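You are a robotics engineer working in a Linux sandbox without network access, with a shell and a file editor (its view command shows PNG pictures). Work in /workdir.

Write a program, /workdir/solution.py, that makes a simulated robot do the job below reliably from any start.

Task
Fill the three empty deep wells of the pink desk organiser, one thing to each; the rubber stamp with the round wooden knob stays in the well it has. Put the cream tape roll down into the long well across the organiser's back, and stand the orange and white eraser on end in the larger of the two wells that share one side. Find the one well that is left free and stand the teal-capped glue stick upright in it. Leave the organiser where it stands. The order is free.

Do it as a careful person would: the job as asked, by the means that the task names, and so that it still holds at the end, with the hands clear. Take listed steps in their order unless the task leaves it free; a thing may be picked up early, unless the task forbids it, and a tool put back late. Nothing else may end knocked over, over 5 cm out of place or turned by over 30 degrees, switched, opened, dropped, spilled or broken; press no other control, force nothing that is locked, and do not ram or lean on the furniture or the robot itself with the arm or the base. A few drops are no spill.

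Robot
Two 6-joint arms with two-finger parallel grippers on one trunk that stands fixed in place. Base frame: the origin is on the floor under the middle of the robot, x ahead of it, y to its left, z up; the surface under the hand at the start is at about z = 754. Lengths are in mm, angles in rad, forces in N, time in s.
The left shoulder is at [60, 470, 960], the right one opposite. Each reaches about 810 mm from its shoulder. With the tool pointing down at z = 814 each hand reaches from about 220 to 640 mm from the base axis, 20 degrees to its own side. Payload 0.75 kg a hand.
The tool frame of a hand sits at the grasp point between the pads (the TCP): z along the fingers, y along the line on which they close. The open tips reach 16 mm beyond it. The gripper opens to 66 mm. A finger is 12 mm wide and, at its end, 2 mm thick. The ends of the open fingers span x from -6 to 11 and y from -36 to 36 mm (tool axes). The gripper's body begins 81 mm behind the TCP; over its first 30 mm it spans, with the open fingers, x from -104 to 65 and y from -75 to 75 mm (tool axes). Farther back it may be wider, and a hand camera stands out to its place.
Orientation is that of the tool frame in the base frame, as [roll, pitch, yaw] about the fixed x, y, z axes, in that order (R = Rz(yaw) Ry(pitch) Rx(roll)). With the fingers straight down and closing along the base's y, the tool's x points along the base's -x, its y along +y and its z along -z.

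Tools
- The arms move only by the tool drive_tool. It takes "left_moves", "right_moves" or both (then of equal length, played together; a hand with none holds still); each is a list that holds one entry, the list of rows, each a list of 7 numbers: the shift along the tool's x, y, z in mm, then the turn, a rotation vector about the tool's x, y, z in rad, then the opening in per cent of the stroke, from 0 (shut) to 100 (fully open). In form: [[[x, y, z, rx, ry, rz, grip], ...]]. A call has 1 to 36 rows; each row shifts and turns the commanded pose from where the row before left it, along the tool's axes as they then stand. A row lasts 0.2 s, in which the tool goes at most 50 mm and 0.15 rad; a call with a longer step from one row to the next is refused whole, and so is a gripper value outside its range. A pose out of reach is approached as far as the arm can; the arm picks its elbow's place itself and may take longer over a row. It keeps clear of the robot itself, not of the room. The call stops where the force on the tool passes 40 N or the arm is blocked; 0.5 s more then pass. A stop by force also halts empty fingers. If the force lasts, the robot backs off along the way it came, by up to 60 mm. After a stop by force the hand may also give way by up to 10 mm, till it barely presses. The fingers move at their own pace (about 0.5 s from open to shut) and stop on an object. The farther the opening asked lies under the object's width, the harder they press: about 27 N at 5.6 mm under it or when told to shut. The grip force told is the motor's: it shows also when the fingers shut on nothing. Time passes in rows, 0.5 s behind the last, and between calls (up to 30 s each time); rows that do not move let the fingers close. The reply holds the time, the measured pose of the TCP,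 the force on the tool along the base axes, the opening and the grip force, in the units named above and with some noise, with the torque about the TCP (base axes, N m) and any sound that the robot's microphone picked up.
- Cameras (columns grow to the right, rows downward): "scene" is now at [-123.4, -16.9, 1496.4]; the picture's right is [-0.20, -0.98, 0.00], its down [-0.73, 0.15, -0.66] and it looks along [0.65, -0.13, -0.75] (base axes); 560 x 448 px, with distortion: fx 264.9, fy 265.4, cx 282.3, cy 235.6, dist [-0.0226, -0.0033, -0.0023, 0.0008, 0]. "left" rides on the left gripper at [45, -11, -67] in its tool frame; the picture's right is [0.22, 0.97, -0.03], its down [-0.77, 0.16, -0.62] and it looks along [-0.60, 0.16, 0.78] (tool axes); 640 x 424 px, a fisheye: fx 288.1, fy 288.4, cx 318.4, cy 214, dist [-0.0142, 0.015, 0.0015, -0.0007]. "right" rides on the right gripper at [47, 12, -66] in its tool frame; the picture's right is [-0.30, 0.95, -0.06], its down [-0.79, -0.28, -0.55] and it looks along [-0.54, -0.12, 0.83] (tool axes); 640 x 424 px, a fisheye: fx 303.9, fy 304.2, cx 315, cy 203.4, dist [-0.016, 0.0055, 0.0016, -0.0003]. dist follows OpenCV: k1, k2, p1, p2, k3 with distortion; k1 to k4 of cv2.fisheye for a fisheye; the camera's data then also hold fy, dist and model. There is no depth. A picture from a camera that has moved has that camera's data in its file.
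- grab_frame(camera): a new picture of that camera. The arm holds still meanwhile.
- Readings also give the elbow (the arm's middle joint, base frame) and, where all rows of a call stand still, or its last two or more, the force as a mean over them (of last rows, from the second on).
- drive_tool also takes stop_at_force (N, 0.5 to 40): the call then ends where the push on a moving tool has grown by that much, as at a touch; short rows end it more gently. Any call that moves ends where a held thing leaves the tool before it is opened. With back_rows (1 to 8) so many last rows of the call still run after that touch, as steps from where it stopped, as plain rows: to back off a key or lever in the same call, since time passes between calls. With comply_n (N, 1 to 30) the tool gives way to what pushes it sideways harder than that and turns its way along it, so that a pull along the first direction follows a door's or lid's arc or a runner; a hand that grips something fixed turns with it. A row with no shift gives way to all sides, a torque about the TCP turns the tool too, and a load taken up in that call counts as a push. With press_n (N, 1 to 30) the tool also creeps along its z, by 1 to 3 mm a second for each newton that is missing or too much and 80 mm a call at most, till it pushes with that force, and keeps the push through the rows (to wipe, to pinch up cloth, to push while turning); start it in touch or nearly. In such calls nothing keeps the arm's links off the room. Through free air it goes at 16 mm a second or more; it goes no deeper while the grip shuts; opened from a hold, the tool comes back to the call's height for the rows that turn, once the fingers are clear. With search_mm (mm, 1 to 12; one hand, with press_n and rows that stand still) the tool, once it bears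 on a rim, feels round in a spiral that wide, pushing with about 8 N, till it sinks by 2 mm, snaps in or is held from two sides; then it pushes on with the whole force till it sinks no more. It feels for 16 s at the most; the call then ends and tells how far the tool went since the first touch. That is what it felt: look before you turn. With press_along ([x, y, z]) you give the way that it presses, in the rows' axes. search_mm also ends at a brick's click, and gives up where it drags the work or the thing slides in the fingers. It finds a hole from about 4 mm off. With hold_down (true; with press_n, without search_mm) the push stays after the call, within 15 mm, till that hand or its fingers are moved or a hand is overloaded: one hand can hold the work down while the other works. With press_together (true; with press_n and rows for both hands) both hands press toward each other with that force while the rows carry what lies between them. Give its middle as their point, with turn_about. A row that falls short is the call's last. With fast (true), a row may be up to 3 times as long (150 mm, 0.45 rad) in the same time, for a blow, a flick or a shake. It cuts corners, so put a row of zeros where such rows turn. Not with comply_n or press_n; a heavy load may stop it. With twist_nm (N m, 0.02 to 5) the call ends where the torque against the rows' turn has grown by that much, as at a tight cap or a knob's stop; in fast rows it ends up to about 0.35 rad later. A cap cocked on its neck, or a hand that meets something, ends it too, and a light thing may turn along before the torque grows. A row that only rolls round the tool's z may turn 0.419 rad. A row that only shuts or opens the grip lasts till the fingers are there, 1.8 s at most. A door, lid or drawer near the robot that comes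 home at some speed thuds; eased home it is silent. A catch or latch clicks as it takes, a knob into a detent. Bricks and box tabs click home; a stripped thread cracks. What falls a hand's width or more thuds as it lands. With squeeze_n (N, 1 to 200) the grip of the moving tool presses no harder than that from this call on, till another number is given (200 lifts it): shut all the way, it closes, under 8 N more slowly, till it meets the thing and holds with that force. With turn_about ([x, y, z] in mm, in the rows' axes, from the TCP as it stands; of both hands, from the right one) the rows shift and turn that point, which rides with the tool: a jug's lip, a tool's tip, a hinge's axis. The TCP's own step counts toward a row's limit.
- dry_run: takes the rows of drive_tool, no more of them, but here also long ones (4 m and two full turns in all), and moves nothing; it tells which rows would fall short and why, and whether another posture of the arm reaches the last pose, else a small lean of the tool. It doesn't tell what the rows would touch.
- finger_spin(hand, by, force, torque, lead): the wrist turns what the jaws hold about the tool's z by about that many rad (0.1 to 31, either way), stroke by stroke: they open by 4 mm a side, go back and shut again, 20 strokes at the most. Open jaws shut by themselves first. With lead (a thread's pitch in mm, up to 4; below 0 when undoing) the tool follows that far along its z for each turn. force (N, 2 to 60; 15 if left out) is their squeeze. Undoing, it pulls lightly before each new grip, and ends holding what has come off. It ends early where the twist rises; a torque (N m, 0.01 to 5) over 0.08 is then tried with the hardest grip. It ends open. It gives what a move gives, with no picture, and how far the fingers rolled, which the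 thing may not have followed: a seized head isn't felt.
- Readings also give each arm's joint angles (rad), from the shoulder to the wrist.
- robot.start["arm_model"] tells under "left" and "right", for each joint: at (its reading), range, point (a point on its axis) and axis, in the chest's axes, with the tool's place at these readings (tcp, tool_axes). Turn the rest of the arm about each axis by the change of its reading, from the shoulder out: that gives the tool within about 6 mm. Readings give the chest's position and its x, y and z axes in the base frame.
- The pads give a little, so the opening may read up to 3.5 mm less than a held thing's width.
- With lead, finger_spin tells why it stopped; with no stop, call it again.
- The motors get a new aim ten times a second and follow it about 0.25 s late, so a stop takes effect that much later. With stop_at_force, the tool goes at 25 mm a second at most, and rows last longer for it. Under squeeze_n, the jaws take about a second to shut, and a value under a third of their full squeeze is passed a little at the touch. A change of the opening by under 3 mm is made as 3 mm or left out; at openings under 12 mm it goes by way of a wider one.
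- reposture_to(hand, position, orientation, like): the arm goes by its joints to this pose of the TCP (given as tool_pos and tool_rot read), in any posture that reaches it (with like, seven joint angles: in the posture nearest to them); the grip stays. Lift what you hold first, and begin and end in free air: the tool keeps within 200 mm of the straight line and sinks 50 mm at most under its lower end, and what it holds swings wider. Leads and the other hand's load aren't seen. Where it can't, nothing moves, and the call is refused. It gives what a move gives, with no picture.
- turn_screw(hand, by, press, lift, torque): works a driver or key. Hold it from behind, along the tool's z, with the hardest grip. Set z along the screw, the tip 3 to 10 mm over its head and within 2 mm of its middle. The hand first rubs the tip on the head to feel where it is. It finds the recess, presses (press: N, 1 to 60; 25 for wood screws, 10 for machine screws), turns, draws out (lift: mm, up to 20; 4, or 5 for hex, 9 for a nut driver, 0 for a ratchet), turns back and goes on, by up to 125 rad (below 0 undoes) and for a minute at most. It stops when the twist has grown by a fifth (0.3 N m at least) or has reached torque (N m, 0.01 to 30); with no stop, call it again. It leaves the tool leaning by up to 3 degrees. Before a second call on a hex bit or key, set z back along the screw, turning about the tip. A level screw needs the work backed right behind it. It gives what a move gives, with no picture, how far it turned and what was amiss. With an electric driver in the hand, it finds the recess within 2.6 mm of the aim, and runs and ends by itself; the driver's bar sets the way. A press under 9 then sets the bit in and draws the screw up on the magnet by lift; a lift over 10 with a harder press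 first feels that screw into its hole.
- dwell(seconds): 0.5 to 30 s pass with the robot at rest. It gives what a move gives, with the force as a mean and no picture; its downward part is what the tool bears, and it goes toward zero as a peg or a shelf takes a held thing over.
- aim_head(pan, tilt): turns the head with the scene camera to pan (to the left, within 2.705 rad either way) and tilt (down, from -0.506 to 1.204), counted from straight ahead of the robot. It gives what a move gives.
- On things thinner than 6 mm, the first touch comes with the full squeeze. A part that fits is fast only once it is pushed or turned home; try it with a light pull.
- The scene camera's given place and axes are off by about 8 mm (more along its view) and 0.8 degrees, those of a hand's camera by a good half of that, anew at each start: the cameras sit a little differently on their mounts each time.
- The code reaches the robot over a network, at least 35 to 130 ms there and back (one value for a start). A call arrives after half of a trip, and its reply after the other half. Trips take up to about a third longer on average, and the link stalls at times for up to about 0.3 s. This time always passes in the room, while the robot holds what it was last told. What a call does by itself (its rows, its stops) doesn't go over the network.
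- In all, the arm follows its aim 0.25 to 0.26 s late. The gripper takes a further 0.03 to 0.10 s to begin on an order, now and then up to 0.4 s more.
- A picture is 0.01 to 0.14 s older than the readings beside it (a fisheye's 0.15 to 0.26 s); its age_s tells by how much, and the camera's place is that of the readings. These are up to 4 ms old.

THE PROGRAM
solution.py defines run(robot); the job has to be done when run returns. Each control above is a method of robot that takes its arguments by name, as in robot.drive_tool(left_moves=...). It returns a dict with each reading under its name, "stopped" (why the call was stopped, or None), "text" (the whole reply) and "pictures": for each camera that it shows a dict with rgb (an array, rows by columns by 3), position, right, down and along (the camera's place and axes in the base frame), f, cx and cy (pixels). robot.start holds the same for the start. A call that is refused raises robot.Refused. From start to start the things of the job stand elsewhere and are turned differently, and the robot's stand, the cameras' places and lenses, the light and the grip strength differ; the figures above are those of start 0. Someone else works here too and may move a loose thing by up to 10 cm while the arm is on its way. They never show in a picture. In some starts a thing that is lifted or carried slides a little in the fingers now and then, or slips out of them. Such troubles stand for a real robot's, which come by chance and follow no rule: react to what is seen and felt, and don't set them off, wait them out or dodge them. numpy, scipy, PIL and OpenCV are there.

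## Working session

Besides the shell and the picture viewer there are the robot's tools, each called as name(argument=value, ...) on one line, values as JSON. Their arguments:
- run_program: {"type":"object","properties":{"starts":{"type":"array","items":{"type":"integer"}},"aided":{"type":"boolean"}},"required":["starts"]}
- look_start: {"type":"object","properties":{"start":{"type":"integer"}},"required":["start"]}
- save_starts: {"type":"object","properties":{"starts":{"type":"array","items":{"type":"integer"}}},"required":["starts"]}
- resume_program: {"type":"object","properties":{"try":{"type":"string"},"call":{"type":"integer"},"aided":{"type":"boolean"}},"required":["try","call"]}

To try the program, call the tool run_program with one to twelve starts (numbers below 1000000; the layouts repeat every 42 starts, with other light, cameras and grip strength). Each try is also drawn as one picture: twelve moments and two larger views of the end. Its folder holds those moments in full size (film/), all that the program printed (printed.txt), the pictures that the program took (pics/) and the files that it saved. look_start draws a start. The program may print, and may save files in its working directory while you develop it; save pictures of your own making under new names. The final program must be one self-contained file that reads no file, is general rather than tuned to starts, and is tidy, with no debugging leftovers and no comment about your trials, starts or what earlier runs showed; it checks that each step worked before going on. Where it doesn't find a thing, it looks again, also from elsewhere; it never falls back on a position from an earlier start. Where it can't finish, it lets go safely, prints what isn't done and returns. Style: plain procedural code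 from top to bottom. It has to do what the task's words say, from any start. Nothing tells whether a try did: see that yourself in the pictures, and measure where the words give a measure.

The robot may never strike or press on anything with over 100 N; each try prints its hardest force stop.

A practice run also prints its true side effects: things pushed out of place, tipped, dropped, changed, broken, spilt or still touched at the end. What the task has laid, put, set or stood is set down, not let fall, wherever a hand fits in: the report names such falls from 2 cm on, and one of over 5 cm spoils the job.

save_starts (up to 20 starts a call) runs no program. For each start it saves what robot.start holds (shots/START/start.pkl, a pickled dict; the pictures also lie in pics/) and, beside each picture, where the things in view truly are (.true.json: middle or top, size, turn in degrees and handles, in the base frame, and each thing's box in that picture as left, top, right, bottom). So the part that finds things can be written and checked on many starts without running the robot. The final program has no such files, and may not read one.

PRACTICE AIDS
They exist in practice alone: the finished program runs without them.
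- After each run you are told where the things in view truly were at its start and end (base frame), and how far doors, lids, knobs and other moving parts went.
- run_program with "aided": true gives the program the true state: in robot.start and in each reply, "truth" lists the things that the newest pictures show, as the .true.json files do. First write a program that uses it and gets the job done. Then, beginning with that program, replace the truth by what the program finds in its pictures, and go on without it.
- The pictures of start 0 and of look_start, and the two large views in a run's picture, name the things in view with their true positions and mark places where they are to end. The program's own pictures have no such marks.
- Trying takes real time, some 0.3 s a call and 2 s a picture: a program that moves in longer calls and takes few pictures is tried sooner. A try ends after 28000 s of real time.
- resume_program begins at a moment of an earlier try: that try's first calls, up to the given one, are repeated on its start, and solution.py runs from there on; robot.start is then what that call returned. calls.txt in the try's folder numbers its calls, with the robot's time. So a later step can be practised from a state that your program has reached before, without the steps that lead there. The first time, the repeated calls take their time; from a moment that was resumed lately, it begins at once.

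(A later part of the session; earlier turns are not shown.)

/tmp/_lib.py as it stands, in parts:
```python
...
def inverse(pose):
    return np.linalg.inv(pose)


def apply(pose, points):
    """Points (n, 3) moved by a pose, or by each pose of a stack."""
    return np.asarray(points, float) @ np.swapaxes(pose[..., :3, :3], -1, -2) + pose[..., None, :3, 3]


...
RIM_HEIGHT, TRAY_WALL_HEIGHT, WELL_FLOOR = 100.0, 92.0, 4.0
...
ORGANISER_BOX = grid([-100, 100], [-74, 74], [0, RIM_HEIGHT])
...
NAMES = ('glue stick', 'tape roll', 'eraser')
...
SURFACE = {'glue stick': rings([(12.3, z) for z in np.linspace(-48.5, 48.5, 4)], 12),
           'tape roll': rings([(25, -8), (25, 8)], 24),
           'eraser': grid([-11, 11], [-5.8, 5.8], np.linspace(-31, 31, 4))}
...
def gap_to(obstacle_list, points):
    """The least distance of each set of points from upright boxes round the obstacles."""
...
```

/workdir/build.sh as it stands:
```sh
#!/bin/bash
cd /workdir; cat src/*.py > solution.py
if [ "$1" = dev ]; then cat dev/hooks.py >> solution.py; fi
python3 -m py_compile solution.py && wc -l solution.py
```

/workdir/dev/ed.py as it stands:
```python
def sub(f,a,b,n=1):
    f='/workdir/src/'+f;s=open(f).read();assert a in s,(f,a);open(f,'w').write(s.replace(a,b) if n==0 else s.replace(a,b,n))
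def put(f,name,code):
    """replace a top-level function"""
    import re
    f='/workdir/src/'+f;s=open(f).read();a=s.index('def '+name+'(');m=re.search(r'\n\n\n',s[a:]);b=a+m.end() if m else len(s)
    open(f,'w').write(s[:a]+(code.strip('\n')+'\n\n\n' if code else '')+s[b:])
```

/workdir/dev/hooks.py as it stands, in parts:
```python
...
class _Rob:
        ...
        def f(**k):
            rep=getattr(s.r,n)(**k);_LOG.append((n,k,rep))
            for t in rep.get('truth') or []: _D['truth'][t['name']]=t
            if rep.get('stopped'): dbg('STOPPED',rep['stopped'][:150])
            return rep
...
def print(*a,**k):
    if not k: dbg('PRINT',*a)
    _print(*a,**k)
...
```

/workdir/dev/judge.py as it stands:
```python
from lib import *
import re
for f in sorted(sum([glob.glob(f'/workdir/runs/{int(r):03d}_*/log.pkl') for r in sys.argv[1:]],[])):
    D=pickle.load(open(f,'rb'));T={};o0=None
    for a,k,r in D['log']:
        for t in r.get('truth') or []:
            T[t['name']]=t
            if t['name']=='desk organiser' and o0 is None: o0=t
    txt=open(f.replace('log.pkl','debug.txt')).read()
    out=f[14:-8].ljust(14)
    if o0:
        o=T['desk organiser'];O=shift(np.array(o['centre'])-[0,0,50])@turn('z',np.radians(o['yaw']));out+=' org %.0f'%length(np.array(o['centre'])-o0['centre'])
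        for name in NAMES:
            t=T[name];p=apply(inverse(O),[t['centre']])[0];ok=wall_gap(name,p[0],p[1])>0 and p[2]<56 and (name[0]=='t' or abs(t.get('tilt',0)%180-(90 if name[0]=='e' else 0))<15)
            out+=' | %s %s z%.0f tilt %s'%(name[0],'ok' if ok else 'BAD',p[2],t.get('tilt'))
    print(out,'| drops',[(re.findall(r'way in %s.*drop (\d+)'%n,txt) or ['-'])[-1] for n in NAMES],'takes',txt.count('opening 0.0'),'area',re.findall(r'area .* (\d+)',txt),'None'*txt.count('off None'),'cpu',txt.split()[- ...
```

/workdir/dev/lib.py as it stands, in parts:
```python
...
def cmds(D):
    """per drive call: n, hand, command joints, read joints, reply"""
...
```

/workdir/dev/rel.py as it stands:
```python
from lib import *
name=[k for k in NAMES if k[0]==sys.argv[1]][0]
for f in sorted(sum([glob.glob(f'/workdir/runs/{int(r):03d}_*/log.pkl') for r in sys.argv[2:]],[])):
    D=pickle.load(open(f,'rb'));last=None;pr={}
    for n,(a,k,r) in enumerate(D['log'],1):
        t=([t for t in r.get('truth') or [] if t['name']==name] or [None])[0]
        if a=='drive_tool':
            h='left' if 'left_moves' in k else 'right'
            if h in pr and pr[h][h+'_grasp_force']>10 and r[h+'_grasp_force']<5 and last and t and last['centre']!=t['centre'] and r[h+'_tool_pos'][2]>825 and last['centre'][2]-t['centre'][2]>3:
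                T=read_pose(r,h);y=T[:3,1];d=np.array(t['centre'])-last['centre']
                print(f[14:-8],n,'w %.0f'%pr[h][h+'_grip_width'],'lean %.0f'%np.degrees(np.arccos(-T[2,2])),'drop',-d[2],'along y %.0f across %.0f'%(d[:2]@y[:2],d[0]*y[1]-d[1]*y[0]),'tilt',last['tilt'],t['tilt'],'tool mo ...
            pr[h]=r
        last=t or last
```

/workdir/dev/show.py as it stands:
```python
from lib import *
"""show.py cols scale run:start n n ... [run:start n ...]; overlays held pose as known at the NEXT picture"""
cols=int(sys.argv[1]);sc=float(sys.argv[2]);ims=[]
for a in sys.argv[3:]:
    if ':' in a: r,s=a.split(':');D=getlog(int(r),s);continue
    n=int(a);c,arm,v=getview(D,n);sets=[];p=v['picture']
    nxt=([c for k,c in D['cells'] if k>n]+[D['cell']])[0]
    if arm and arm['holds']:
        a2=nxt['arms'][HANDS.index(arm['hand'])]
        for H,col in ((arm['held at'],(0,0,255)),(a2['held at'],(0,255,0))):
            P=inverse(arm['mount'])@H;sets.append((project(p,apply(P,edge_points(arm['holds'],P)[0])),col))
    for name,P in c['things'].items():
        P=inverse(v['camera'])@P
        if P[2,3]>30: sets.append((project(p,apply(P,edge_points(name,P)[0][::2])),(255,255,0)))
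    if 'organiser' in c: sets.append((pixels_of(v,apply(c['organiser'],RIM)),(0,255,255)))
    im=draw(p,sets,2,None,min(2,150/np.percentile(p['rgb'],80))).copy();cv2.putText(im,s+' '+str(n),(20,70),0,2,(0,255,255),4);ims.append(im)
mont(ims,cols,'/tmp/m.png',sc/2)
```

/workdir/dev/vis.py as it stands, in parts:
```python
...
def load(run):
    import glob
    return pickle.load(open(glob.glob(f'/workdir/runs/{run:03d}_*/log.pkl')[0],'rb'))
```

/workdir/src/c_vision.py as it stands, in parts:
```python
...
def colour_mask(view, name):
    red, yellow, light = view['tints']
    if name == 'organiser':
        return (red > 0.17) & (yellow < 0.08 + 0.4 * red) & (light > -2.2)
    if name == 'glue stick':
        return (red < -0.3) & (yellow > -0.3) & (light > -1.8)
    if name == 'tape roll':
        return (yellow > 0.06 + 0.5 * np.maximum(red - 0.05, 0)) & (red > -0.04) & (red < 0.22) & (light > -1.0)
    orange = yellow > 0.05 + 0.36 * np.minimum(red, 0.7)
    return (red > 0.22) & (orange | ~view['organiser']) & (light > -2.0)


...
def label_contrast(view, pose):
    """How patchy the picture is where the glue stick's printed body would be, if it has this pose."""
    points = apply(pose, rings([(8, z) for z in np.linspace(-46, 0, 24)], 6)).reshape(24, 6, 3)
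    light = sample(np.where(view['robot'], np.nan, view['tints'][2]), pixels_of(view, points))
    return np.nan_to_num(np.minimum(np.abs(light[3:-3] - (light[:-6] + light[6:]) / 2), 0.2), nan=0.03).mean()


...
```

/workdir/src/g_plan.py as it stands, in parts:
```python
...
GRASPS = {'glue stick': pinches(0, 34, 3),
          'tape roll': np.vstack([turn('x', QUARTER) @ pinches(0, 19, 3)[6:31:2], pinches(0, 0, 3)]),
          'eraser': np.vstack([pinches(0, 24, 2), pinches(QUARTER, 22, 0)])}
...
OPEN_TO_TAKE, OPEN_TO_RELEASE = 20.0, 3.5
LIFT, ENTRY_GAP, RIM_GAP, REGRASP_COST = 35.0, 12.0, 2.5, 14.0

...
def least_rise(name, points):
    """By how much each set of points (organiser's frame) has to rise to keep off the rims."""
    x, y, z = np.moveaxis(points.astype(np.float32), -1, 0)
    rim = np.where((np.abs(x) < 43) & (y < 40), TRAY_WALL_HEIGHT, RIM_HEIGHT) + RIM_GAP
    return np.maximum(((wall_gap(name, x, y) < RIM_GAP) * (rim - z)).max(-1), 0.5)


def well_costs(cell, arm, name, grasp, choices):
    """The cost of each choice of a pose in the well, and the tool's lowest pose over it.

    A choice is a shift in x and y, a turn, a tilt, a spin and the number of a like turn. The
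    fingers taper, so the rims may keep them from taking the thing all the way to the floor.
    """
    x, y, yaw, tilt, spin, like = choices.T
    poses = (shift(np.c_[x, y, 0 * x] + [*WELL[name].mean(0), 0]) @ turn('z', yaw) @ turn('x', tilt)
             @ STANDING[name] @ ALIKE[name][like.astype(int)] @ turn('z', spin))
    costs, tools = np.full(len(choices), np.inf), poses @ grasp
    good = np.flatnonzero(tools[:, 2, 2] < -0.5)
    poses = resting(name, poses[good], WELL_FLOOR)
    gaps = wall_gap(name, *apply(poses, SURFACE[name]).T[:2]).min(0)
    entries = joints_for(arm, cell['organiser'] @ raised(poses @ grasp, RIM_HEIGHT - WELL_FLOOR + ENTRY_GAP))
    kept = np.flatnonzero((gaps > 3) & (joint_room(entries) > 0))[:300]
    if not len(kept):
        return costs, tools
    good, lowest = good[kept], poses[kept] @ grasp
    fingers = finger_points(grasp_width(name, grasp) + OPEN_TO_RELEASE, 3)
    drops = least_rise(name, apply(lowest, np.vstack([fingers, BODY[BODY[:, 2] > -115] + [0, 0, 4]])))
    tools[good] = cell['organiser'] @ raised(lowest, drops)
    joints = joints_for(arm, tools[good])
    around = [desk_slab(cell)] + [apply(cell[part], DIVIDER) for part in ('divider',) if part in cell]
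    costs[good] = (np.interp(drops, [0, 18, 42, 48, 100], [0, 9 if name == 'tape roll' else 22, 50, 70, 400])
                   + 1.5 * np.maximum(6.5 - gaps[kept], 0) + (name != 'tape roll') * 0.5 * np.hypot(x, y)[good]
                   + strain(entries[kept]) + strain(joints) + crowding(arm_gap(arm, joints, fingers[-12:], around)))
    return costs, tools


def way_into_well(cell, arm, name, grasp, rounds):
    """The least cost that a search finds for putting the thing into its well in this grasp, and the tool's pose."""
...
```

```bash
cd /workdir/dev && export OMP_NUM_THREADS=1; python3 - <<'E'
from ed import *
sub('c_vision.py','''                if name == 'glue stick':
                    cost += 3 * max(0.05 - label_contrast(view, pose), 0)
''','''                if name == 'glue stick' and not looks_round:
                    cost += 5 * max(0.06 - label_contrast(view, pose), 0)
''')
E
cat > /tmp/t.py <<'E'
import lib
from lib import *
import inspect
src=open('/workdir/src/g_plan.py').read()
cells=[(f[14:-8],pickle.load(open(f,'rb'))['cell']) for f in sorted(glob.glob('/workdir/runs/01[24]_*/log.pkl'))]
def go(tag,subs):
    s=src
    for a,b in subs: assert a in s;s=s.replace(a,b)
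    exec(s,lib.__dict__)
    for name in ('eraser','tape roll'):
      out=[]
      for t,c in cells:
        R=[(*lib.way_into_well(c,arm,name,g,4),g) for arm in c['arms'] for g in lib.GRASPS[name]]
        k,T,g=min(R,key=lambda r:r[0]);out.append(apply(T@inverse(g),SURFACE[name])[:,2].min()-c['desk']-4)
      print(tag,name[0],np.round(out).astype(int),np.mean(out).round(1),flush=True)
print([t[9:] for t,c in cells])
go('now     ',[])
A=[('RIM_HEIGHT - WELL_FLOOR + ENTRY_GAP','30')];B=[('12.0, 2.5, 14.0','12.0, 1.0, 14.0'),(' + OPEN_TO_RELEASE, 3)',', 3)')]
go('entry   ',A);go('gap     ',B);go('both    ',A+B)
go('gap+cost',B+[('[0, 9 if name == \'tape roll\' else 22, 50, 70, 400]','[0,45,120,150,600]')])
E
time python3 - < /tmp/t.py
```

```text
['42', '54', '60', '65', '69', '71', '10', '11', '13', '14', '15', '16', '17', '19', '7', '9']
now      e [23 27 11 31 40 35 29 16 18 13 25 19 10 25 14 20] 22.2
now      t [44 55 25 39 37 42 47 37 42 20 43 38 20 34 37 44] 37.9
entry    e [21 25 13 31 37 35 27 14 18 13 22 11 10 23 14 20] 20.8
entry    t [42 53 22 37 37 42 46 38 40 20 44 38 20 31 37 42] 37.0
gap      e [14 19  1 28 35 31 25  4 11  6 19 12  0 19  4 16] 15.3
gap      t [41 53 22 31 32 41 44 34 39 16 42 35 16 27 33 41] 34.1
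both     e [14 19  1 28 33 31 23  4  6  6 16  0  0 16  4 14] 13.6
both     t [40 49 20 30 31 41 44 33 39 16 41 30 16 24 29 39] 32.8
gap+cost e [14 16  1 23 32 25 21  4  6  3 14  2  0 14  4 14] 12.2
gap+cost t [43 54 20 31 30 40 43 29 35 16 40 31 15 23 30 38] 32.4
real	2m27.307s
user	2m26.582s
sys	0m0.696s
```

```bash
cd /workdir/dev && python3 - <<'E'
from ed import *
sub('g_plan.py','LIFT, ENTRY_GAP, RIM_GAP, REGRASP_COST = 35.0, 12.0, 2.5, 14.0','LIFT, ENTRY_GAP, REGRASP_COST = 35.0, 12.0, 14.0')
sub('g_plan.py','SKEWS = ',"""RIM_GAP = {'glue stick': 3.5, 'tape roll': 2.0, 'eraser': 1.2}
DROP_WEIGHT = {'glue stick': 1.2, 'tape roll': 1.0, 'eraser': 2.3}
SKEWS = """)
sub('g_plan.py',"RIM_HEIGHT) + RIM_GAP","RIM_HEIGHT) + RIM_GAP[name]")
sub('g_plan.py',"< RIM_GAP)","< RIM_GAP[name])")
sub('g_plan.py',' + OPEN_TO_RELEASE, 3)',', 2)')
sub('g_plan.py',"np.interp(drops, [0, 18, 42, 48, 100], [0, 9 if name == 'tape roll' else 22, 50, 70, 400])","DROP_WEIGHT[name] * np.interp(drops, [0, 18, 42, 48, 100], [0, 16, 50, 70, 400])")
E
cd ..; bash build.sh dev
```

```text
1686 solution.py
```

run_program(starts=[20,21,25,28,30,31,32,33,34,35,36,37], aided=true)

```text
start 20: the program ran to its end; ended at 383 s after 170 calls; force stops 0; side effects: none; picture: runs/015_start20/film.png
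truly, at the start (base frame, mm): tape roll middle [357.0, 62.0, 762.0], turned -166.0 degrees; glue stick middle [316.0, 183.0, 802.0], turned 129.0 degrees; pink organiser small well top [417.0, 182.0, 758.0], turned -67.0 degrees; eraser middle [339.0, -53.0, 759.0], turned -60.0 degrees; upper drawer of the pink organiser middle [463.0, 121.0, 810.0], slid to 0.0 (shut 0.0, open 72.0); rubber stamp middle [502.0, 58.0, 797.0], turned 23.0 degrees; lower drawer of the pink organiser middle [463.0, 121.0, 770.0], slid to 0.0 (shut 0.0, open 72.0); desk organiser middle [494.0, 134.0, 804.0], turned -67.0 degrees
truly, at the end (base frame, mm): tape roll middle [526.0, 195.0, 783.0], turned -34.0 degrees; pink organiser long well top [539.0, 153.0, 758.0], turned -68.0 degrees; glue stick middle [419.0, 184.0, 806.0], turned 149.0 degrees; pink organiser small well top [418.0, 184.0, 758.0], turned -68.0 degrees; eraser middle [464.0, 200.0, 789.0], turned -173.0 degrees
truly, parts that move: upper drawer of the pink organiser slides from 0 (shut) to 72 (open) mm: 0 at the start, 0 to 0 on the way, 0 at the end; lower drawer of the pink organiser slides from 0 (shut) to 72 (open) mm: 0 at the start, 0 to 0 on the way, 0 at the end
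Setback: the tape roll has moved.

start 21: the program ran to its end; ended at 397 s after 171 calls; force stops 0; side effects: none; picture: runs/015_start21/film.png
truly, at the start (base frame, mm): tape roll middle [336.0, -15.0, 757.0], turned 25.0 degrees; glue stick middle [408.0, 62.0, 798.0], turned -13.0 degrees; pink organiser small well top [503.0, 129.0, 753.0], turned -108.0 degrees; eraser middle [390.0, -106.0, 755.0], turned -50.0 degrees; rubber stamp middle [486.0, -20.0, 792.0], turned -18.0 degrees; upper drawer of the pink organiser middle [497.0, 53.0, 806.0], slid to 0.0 (shut 0.0, open 72.0); desk organiser middle [529.0, 43.0, 799.0], turned -108.0 degrees; lower drawer of the pink organiser middle [497.0, 53.0, 766.0], slid to 0.0 (shut 0.0, open 72.0)
truly, at the end (base frame, mm): tape roll middle [562.0, -32.0, 779.0], turned 80.0 degrees; pink organiser long well top [574.0, 28.0, 753.0], turned -108.0 degrees; glue stick middle [502.0, 126.0, 802.0], turned 17.0 degrees; pink organiser small well top [502.0, 129.0, 753.0], turned -108.0 degrees; eraser middle [545.0, 114.0, 784.0], turned 162.0 degrees
truly, parts that move: upper drawer of the pink organiser slides from 0 (shut) to 72 (open) mm: 0 at the start, 0 to 0 on the way, 0 at the end; lower drawer of the pink organiser slides from 0 (shut) to 72 (open) mm: 0 at the start, 0 to 0 on the way, 0 at the end

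start 25: the program ran to its end; ended at 330 s after 143 calls; force stops 0; side effects: none; picture: runs/015_start25/film.png
truly, at the start (base frame, mm): tape roll middle [285.0, 160.0, 753.0], turned -140.0 degrees; glue stick middle [382.0, 113.0, 794.0], turned -30.0 degrees; pink organiser small well top [507.0, 183.0, 749.0], turned -106.0 degrees; eraser middle [336.0, -102.0, 751.0], turned 112.0 degrees; rubber stamp middle [496.0, 34.0, 788.0], turned -16.0 degrees; upper drawer of the pink organiser middle [505.0, 107.0, 802.0], slid to 0.0 (shut 0.0, open 72.0); lower drawer of the pink organiser middle [505.0, 107.0, 762.0], slid to 0.0 (shut 0.0, open 72.0); desk organiser middle [538.0, 98.0, 795.0], turned -106.0 degrees
truly, at the end (base frame, mm): tape roll middle [579.0, 125.0, 774.0], turned 72.0 degrees; glue stick middle [506.0, 184.0, 798.0], turned -43.0 degrees; pink organiser small well top [507.0, 184.0, 749.0], turned -106.0 degrees; eraser middle [553.0, 170.0, 780.0], turned 151.0 degrees
truly, parts that move: upper drawer of the pink organiser slides from 0 (shut) to 72 (open) mm: 0 at the start, 0 to 0 on the way, 0 at the end; lower drawer of the pink organiser slides from 0 (shut) to 72 (open) mm: 0 at the start, 0 to 0 on the way, 0 at the end

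start 28: the program ran to its end; ended at 394 s after 166 calls; force stops 0; side effects: none; picture: runs/015_start28/film.png
truly, at the start (base frame, mm): tape roll middle [399.0, 114.0, 749.0], turned -108.0 degrees; glue stick middle [407.0, 224.0, 789.0], turned 85.0 degrees; pink organiser small well top [506.0, 121.0, 745.0], turned -109.0 degrees; eraser middle [384.0, -178.0, 747.0], turned 81.0 degrees; rubber stamp middle [487.0, -27.0, 784.0], turned -19.0 degrees; upper drawer of the pink organiser middle [500.0, 45.0, 797.0], slid to 0.0 (shut 0.0, open 72.0); lower drawer of the pink organiser middle [500.0, 45.0, 757.0], slid to 0.0 (shut 0.0, open 72.0); desk organiser middle [532.0, 34.0, 791.0], turned -109.0 degrees
truly, at the end (base frame, mm): tape roll middle [565.0, -37.0, 770.0], turned -107.0 degrees; pink organiser long well top [577.0, 18.0, 745.0], turned -109.0 degrees; glue stick middle [505.0, 120.0, 793.0], turned -16.0 degrees; pink organiser small well top [507.0, 121.0, 745.0], turned -109.0 degrees; eraser middle [549.0, 105.0, 776.0], turned -21.0 degrees
truly, parts that move: upper drawer of the pink organiser slides from 0 (shut) to 72 (open) mm: 0 at the start, 0 to 0 on the way, 0 at the end; lower drawer of the pink organiser slides from 0 (shut) to 72 (open) mm: 0 at the start, 0 to 0 on the way, 0 at the end

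start 30: the program ran to its end; ended at 453 s after 199 calls; force stops 0; side effects: none; picture: runs/015_start30/film.png
truly, at the start (base frame, mm): tape roll middle [348.0, -112.0, 751.0], turned -81.0 degrees; glue stick middle [240.0, 31.0, 791.0], turned 127.0 degrees; pink organiser small well top [386.0, 96.0, 747.0], turned -70.0 degrees; eraser middle [327.0, -187.0, 749.0], turned 69.0 degrees; rubber stamp middle [464.0, -32.0, 786.0], turned 20.0 degrees; upper drawer of the pink organiser middle [429.0, 33.0, 799.0], slid to 0.0 (shut 0.0, open 72.0); printed sheet middle [510.0, -266.0, 743.0], its own corners [[356.0, -169.0, 743.0], [367.0, -379.0, 745.0], [664.0, -361.0, 751.0], [652.0, -153.0, 743.0]], 100% lying open; desk organiser middle [460.0, 44.0, 793.0], turned -70.0 degrees; lower drawer of the pink organiser middle [429.0, 33.0, 759.0], slid to 0.0 (shut 0.0, open 72.0); printed sheet middle [593.0, -372.0, 743.0], its own corners [[491.0, -523.0, 743.0], [701.0, -519.0, 743.0], [695.0, -222.0, 743.0], [485.0, -226.0, 743.0]], 100% lying open
truly, at the end (base frame, mm): tape roll middle [511.0, 86.0, 772.0], turned -71.0 degrees; pink organiser long well top [508.0, 62.0, 747.0], turned -71.0 degrees; glue stick middle [390.0, 97.0, 795.0], turned 144.0 degrees; pink organiser small well top [389.0, 99.0, 747.0], turned -71.0 degrees; eraser middle [435.0, 112.0, 778.0], turned -172.0 degrees
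truly, parts that move: upper drawer of the pink organiser slides from 0 (shut) to 72 (open) mm: 0 at the start, 0 to 0 on the way, 0 at the end; lower drawer of the pink organiser slides from 0 (shut) to 72 (open) mm: 0 at the start, 0 to 0 on the way, 0 at the end
Setback: the eraser is not where it was.

start 31: the program ran to its end; ended at 414 s after 183 calls; force stops 0; side effects: none; picture: runs/015_start31/film.png
truly, at the start (base frame, mm): tape roll middle [349.0, -79.0, 750.0], turned 131.0 degrees; glue stick middle [266.0, 104.0, 790.0], turned 171.0 degrees; pink organiser small well top [508.0, 95.0, 746.0], turned -113.0 degrees; eraser middle [435.0, -137.0, 748.0], turned -66.0 degrees; upper drawer of the pink organiser middle [497.0, 20.0, 798.0], slid to 0.0 (shut 0.0, open 72.0); lower drawer of the pink organiser middle [497.0, 20.0, 758.0], slid to 0.0 (shut 0.0, open 72.0); rubber stamp middle [479.0, -52.0, 785.0], turned -23.0 degrees; desk organiser middle [527.0, 7.0, 792.0], turned -113.0 degrees
truly, at the end (base frame, mm): tape roll middle [566.0, -21.0, 771.0], turned -79.0 degrees; pink organiser long well top [571.0, -11.0, 746.0], turned -113.0 degrees; glue stick middle [510.0, 89.0, 794.0], turned 16.0 degrees; pink organiser small well top [506.0, 96.0, 746.0], turned -113.0 degrees; eraser middle [554.0, 80.0, 777.0], turned -30.0 degrees
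truly, parts that move: upper drawer of the pink organiser slides from 0 (shut) to 72 (open) mm: 0 at the start, 0 to 0 on the way, 0 at the end; lower drawer of the pink organiser slides from 0 (shut) to 72 (open) mm: 0 at the start, 0 to 0 on the way, 0 at the end
Setback: the eraser has moved.

start 32: the program ran to its end; ended at 395 s after 168 calls; force stops 0; side effects: none; picture: runs/015_start32/film.png
truly, at the start (base frame, mm): tape roll middle [313.0, 11.0, 765.0], turned -96.0 degrees; glue stick middle [245.0, 255.0, 806.0], turned -107.0 degrees; pink organiser small well top [452.0, 247.0, 761.0], turned -85.0 degrees; eraser middle [401.0, 60.0, 763.0], turned 119.0 degrees; upper drawer of the pink organiser middle [477.0, 175.0, 814.0], slid to 0.0 (shut 0.0, open 72.0); rubber stamp middle [495.0, 104.0, 800.0], turned 5.0 degrees; desk organiser middle [511.0, 178.0, 807.0], turned -85.0 degrees; lower drawer of the pink organiser middle [477.0, 175.0, 774.0], slid to 0.0 (shut 0.0, open 72.0)
truly, at the end (base frame, mm): tape roll middle [562.0, 236.0, 786.0], turned -86.0 degrees; pink organiser long well top [559.0, 182.0, 761.0], turned -85.0 degrees; glue stick middle [456.0, 246.0, 810.0], turned 96.0 degrees; pink organiser small well top [452.0, 247.0, 761.0], turned -85.0 degrees; eraser middle [504.0, 257.0, 792.0], turned -13.0 degrees; pink organiser square well top [500.0, 251.0, 761.0], turned -85.0 degrees; upper drawer of the pink organiser middle [477.0, 175.0, 814.0], slid to 0.0 (shut 0.0, open 72.0)
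truly, parts that move: upper drawer of the pink organiser slides from 0 (shut) to 72 (open) mm: 0 at the start, 0 to 0 on the way, 0 at the end; lower drawer of the pink organiser slides from 0 (shut) to 72 (open) mm: 0 at the start, 0 to 0 on the way, 0 at the end

start 33: the program ran to its end; ended at 400 s after 169 calls; force stops 0; side effects: none; picture: runs/015_start33/film.png
truly, at the start (base frame, mm): tape roll middle [358.0, -72.0, 748.0], turned -145.0 degrees; glue stick middle [348.0, 192.0, 789.0], turned -128.0 degrees; pink organiser small well top [450.0, 34.0, 744.0], turned -91.0 degrees; eraser middle [269.0, -100.0, 746.0], turned -93.0 degrees; upper drawer of the pink organiser middle [467.0, -40.0, 796.0], slid to 0.0 (shut 0.0, open 72.0); rubber stamp middle [477.0, -113.0, 783.0], turned -1.0 degrees; desk organiser middle [501.0, -41.0, 790.0], turned -91.0 degrees; lower drawer of the pink organiser middle [467.0, -40.0, 757.0], slid to 0.0 (shut 0.0, open 72.0)
truly, at the end (base frame, mm): tape roll middle [550.0, -73.0, 769.0], turned -98.0 degrees; pink organiser long well top [548.0, -40.0, 744.0], turned -91.0 degrees; glue stick middle [447.0, 35.0, 793.0], turned -144.0 degrees; pink organiser small well top [449.0, 35.0, 744.0], turned -91.0 degrees; eraser middle [497.0, 28.0, 775.0], turned -5.0 degrees
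truly, parts that move: upper drawer of the pink organiser slides from 0 (shut) to 72 (open) mm: 0 at the start, 0 to 0 on the way, 0 at the end; lower drawer of the pink organiser slides from 0 (shut) to 72 (open) mm: 0 at the start, 0 to 0 on the way, 0 at the end

start 34: the program ran to its end; ended at 494 s after 229 calls; force stops 0; side effects: none; picture: runs/015_start34/film.png
truly, at the start (base frame, mm): tape roll middle [319.0, 185.0, 765.0], turned 22.0 degrees; glue stick middle [396.0, 265.0, 805.0], turned -13.0 degrees; pink organiser small well top [425.0, 210.0, 761.0], turned -96.0 degrees; eraser middle [265.0, 49.0, 763.0], turned 0.0 degrees; rubber stamp middle [441.0, 61.0, 800.0], turned -6.0 degrees; upper drawer of the pink organiser middle [437.0, 135.0, 813.0], slid to 0.0 (shut 0.0, open 72.0); desk organiser middle [470.0, 132.0, 807.0], turned -96.0 degrees; lower drawer of the pink organiser middle [437.0, 135.0, 774.0], slid to 0.0 (shut 0.0, open 72.0)
truly, at the end (base frame, mm): tape roll middle [520.0, 186.0, 786.0], turned -96.0 degrees; pink organiser long well top [518.0, 127.0, 761.0], turned -96.0 degrees; glue stick middle [426.0, 206.0, 809.0], turned 45.0 degrees; pink organiser small well top [425.0, 211.0, 761.0], turned -96.0 degrees; eraser middle [473.0, 204.0, 792.0], turned -3.0 degrees
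truly, parts that move: upper drawer of the pink organiser slides from 0 (shut) to 72 (open) mm: 0 at the start, 0 to 0 on the way, 0 at the end; lower drawer of the pink organiser slides from 0 (shut) to 72 (open) mm: 0 at the start, 0 to 0 on the way, 0 at the end
Setback: the eraser slipped out of the fingers.
Setback: the eraser slipped out of the fingers.
Setback: the eraser slid in the fingers.
Setback: the eraser slipped out of the fingers.

start 35: the program ran to its end; ended at 473 s after 208 calls; force stops 0; side effects: none; picture: runs/015_start35/film.png
truly, at the start (base frame, mm): tape roll middle [274.0, 102.0, 749.0], turned 60.0 degrees; glue stick middle [238.0, 201.0, 789.0], turned -119.0 degrees; pink organiser small well top [479.0, 70.0, 745.0], turned -108.0 degrees; eraser middle [318.0, -195.0, 747.0], turned 19.0 degrees; upper drawer of the pink organiser middle [474.0, -5.0, 797.0], slid to 0.0 (shut 0.0, open 72.0); rubber stamp middle [462.0, -78.0, 784.0], turned -18.0 degrees; lower drawer of the pink organiser middle [474.0, -5.0, 758.0], slid to 0.0 (shut 0.0, open 72.0); desk organiser middle [506.0, -16.0, 791.0], turned -108.0 degrees
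truly, at the end (base frame, mm): tape roll middle [547.0, -45.0, 770.0], turned 58.0 degrees; glue stick middle [478.0, 72.0, 793.0], turned -153.0 degrees; pink organiser small well top [479.0, 72.0, 745.0], turned -109.0 degrees; eraser middle [521.0, 56.0, 776.0], turned 155.0 degrees
truly, parts that move: upper drawer of the pink organiser slides from 0 (shut) to 72 (open) mm: 0 at the start, 0 to 0 on the way, 0 at the end; lower drawer of the pink organiser slides from 0 (shut) to 72 (open) mm: 0 at the start, 0 to 0 on the way, 0 at the end
Setback: the tape roll has moved.
Setback: the tape roll is not where it was.

start 36: the program ran to its end; ended at 498 s after 225 calls; force stops 0; side effects: none; picture: runs/015_start36/film.png
truly, at the start (base frame, mm): tape roll middle [386.0, -13.0, 749.0], turned 74.0 degrees; glue stick middle [439.0, 196.0, 789.0], turned -42.0 degrees; pink organiser small well top [436.0, 74.0, 745.0], turned -76.0 degrees; eraser middle [326.0, -267.0, 747.0], turned -141.0 degrees; upper drawer of the pink organiser middle [471.0, 7.0, 797.0], slid to 0.0 (shut 0.0, open 72.0); desk organiser middle [504.0, 15.0, 791.0], turned -76.0 degrees; lower drawer of the pink organiser middle [471.0, 7.0, 757.0], slid to 0.0 (shut 0.0, open 72.0); rubber stamp middle [500.0, -61.0, 784.0], turned 14.0 degrees
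truly, at the end (base frame, mm): tape roll middle [555.0, 28.0, 770.0], turned -60.0 degrees; pink organiser long well top [551.0, 27.0, 745.0], turned -77.0 degrees; glue stick middle [434.0, 75.0, 793.0], turned -40.0 degrees; pink organiser small well top [436.0, 75.0, 745.0], turned -77.0 degrees; eraser middle [485.0, 86.0, 776.0], turned 4.0 degrees
truly, parts that move: upper drawer of the pink organiser slides from 0 (shut) to 72 (open) mm: 0 at the start, 0 to 0 on the way, 0 at the end; lower drawer of the pink organiser slides from 0 (shut) to 72 (open) mm: 0 at the start, 0 to 0 on the way, 0 at the end
Setback: the tape roll slid in the fingers.
Setback: the eraser slipped out of the fingers.
Setback: the eraser slipped out of the fingers.

start 37: the program ran to its end; ended at 398 s after 164 calls; force stops 0; side effects: none; picture: runs/015_start37/film.png
truly, at the start (base frame, mm): tape roll middle [393.0, 70.0, 760.0], turned -2.0 degrees; glue stick middle [408.0, 260.0, 800.0], turned -4.0 degrees; pink organiser small well top [466.0, 216.0, 756.0], turned -91.0 degrees; eraser middle [254.0, -129.0, 758.0], turned -103.0 degrees; rubber stamp middle [494.0, 69.0, 795.0], turned -1.0 degrees; upper drawer of the pink organiser middle [483.0, 143.0, 808.0], slid to 0.0 (shut 0.0, open 72.0); desk organiser middle [517.0, 142.0, 802.0], turned -91.0 degrees; lower drawer of the pink organiser middle [483.0, 143.0, 768.0], slid to 0.0 (shut 0.0, open 72.0); printed sheet middle [600.0, -255.0, 753.0], its own corners [[446.0, -158.0, 752.0], [457.0, -368.0, 754.0], [753.0, -352.0, 761.0], [743.0, -143.0, 752.0]], 100% lying open
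truly, at the end (base frame, mm): tape roll middle [559.0, 190.0, 782.0], turned 61.0 degrees; pink organiser long well top [565.0, 142.0, 756.0], turned -91.0 degrees; glue stick middle [465.0, 216.0, 804.0], turned 177.0 degrees; pink organiser small well top [465.0, 217.0, 756.0], turned -91.0 degrees; eraser middle [513.0, 213.0, 787.0], turned -15.0 degrees
truly, parts that move: upper drawer of the pink organiser slides from 0 (shut) to 72 (open) mm: 0 at the start, 0 to 0 on the way, 0 at the end; lower drawer of the pink organiser slides from 0 (shut) to 72 (open) mm: 0 at the start, 0 to 0 on the way, 0 at the end
```

```bash
cd /workdir/dev && export OMP_NUM_THREADS=1; python3 judge.py 15 | tr -d "'" | cut -c5-112; python3 rel.py e 15 | cut -c10-70; cat > slips.py <<'E'
from lib import *
for f in sorted(sum([glob.glob(f'/workdir/runs/{int(r):03d}_*/log.pkl') for r in sys.argv[1:]],[])):
    D=pickle.load(open(f,'rb'));prev={};O=inverse(D['cell']['organiser'])
    for n,h,Q,q,rep in cmds(D):
        if rep[h+'_grasp_force']<5: t0=rep['time_s'];n0=n
        if rep[h+'_grip_width']<3 and prev.get(h,9)>3 : 
            print(f[14:-8],n,'calls since grip',n-n0-1,'rows',len(Q),(rep['stopped'] or '')[8:17],'w',prev[h],'tool at',apply(O,[rep[h+'_tool_pos']])[0].round(),[(t['name'][0],apply(O,[t['centre']])[0].round()) for t in rep.get('truth') or [] if t['name'] in NAMES and gap_to([ORGANISER_BOX],apply(O,[t['centre']]))>-5])
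        prev[h]=rep[h+'_grip_width']
E
python3 slips.py 12 13 14 15; grep -B3 -A1 -h -E "not where|has moved" ../runs/015_start{30,35,31,20}/debug.txt | grep -v -E "glide|opening"| cut -c1-130
```

```text
start20    org 1 | g ok z52 tilt 0 | t ok z29 tilt 59 | e ok z35 tilt 90 | drops [4, 19, 2] takes 5 area [50
start21    org 0 | g ok z53 tilt 0 | t ok z30 tilt 90 | e ok z35 tilt 90 | drops [10, 38, 13] takes 5 area [
start25    org 1 | g ok z53 tilt 0 | t ok z29 tilt 90 | e ok z35 tilt 90 | drops [5, 46, 9] takes 4 area [46
start28    org 0 | g ok z52 tilt 0 | t ok z29 tilt 90 | e ok z35 tilt 90 | drops [6, 30, 13] takes 5 area [4
start30    org 4 | g ok z52 tilt 0 | t ok z29 tilt 90 | e ok z35 tilt 90 | drops [5, 27, 3] takes 5 area [49
start31    org 1 | g ok z52 tilt 0 | t ok z29 tilt 90 | e ok z35 tilt 90 | drops [18, 33, 14] takes 5 area [
start32    org 0 | g ok z53 tilt 0 | t ok z29 tilt 90 | e ok z35 tilt 90 | drops [11, 21, 16] takes 5 area [
start33    org 1 | g ok z53 tilt 0 | t ok z29 tilt 90 | e ok z35 tilt 90 | drops [9, 31, 12] takes 5 area [4
start34    org 0 | g ok z52 tilt 0 | t ok z29 tilt 90 | e ok z35 tilt 90 | drops [4, 18, 4] takes 9 area [47
start35    org 2 | g ok z52 tilt 0 | t ok z29 tilt 90 | e ok z35 tilt 90 | drops [5, 31, 15] takes 6 area [4
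start36    org 1 | g ok z52 tilt 0 | t ok z29 tilt 90 | e ok z35 tilt 90 | drops [8, 27, 4] takes 7 area [51
start37    org 0 | g ok z52 tilt 0 | t ok z30 tilt 115 | e ok z35 tilt 90 | drops [4, 24, 1] takes 5 area [4
20 141 w 21 lean 54 drop 4.0 along y 2 across -0 tilt 90 90 t
21 166 w 10 lean 15 drop 14.0 along y -1 across -1 tilt 89 90
25 138 w 10 lean 11 drop 13.0 along y 0 across 1 tilt 90 90 t
28 161 w 10 lean 20 drop 12.0 along y 0 across 0 tilt 90 90 t
31 177 w 11 lean 24 drop 16.0 along y 0 across 0 tilt 90 90 t
32 163 w 11 lean 10 drop 18.0 along y 2 across -8 tilt 90 90 
33 164 w 10 lean 26 drop 13.0 along y 0 across -0 tilt 90 90 
35 203 w 10 lean 21 drop 15.0 along y 0 across 0 tilt 90 90 t
012_start71 123 calls since grip 4 rows 20 in row 7  w 20.9 tool at [ 232. -105.  159.] [('e', array([220., -23.,   8.]))]
013_start2 135 calls since grip 2 rows 10 in row 6  w 20.9 tool at [ 237. -123.   46.] [('e', array([ 207., -125.,    8.]))]
014_start10 42 calls since grip 4 rows 21 in row 11 w 23.0 tool at [ -16. -194.  264.] [('t', array([  50., -239.,   11.])), ('g', array([  12., -153.,   15.])), ('e', array([ 253., -244.,    8.]))]
014_start10 83 calls since grip 4 rows 20 in row 8  w 23.5 tool at [  36. -189.  101.] [('t', array([  50., -239.,   11.])), ('g', array([  31., -149.,   15.])), ('e', array([ 253., -244.,    8.]))]
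015_start34 107 calls since grip 2 rows 10 in row 8  w 21.0 tool at [ 106. -183.   56.] [('e', array([ 104., -197.,    7.]))]
015_start34 129 calls since grip 4 rows 25 in row 11 w 21.0 tool at [  34. -201.   78.] [('e', array([  72., -188.,    7.]))]
015_start34 174 calls since grip 2 rows 10 in row 8  w 21.0 tool at [ -88. -200.   53.] [('e', array([-114., -200.,    7.]))]
015_start36 137 calls since grip 4 rows 28 in row 7  w 20.8 tool at [ 175. -256.   91.] [('e', array([ 180., -279.,    9.]))]
015_start36 162 calls since grip 2 rows 10 in row 8  w 20.8 tool at [ 160. -249.   57.] [('e', array([ 172., -273.,    9.]))]
[146] seen eraser [282.7 -23.8 772.1] up [ 0. -0.  1.] yaw 30 vs truth [-1.9  1.6  0. ] 0.4s
[146] plan take eraser left lean 0 1.2s
[149] not seen eraser
[149] PRINT Setback: the eraser is not where it was.
[151] organiser off 0.9
--
[52] plan take tape roll left lean -45 3.4s
[57] track desk [-7.1 -5.7  3.3  2.9] 0.08 sum -35
[57] PRINT Setback: the tape roll has moved.
[59] not seen tape roll
[59] PRINT Setback: the tape roll is not where it was.
[61] organiser off 0.5
--
[123] plan take eraser right lean 35 2.2s
[126] track desk [-6.5 -2.9  9.   0.5] 0.12 sum -20
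[126] PRINT Setback: the eraser has moved.
--
[50] plan take tape roll left lean 35 3.1s
[54] track desk [-1.9  4.5  0.5  0.4] 0.06 sum -44
[54] PRINT Setback: the tape roll has moved.
[56] seen tape roll [337.2 113.9 761.1] up [-0. -0.  1.] yaw 0 vs truth [1.9 1.  0. ] 0.6s
```

```bash
cd /workdir/dev && export OMP_NUM_THREADS=1; python3 show.py 3 .7 15:30 146 149 15:35 57 59 15:31 126 15:20 54; grep -h -A30 "not where" ../runs/015_start{30,35}/debug.txt | grep "seen" | head -6 | cut -c1-120
```

```text
[157] not seen eraser
[159] not seen eraser
[161] not seen eraser
[164] not seen eraser
[166] not seen eraser
[169] seen eraser [280.8 -23.4 772.1] up [-0.  0.  1.] yaw 28 vs truth [-2.8  2.2  0. ] 0.2s
```

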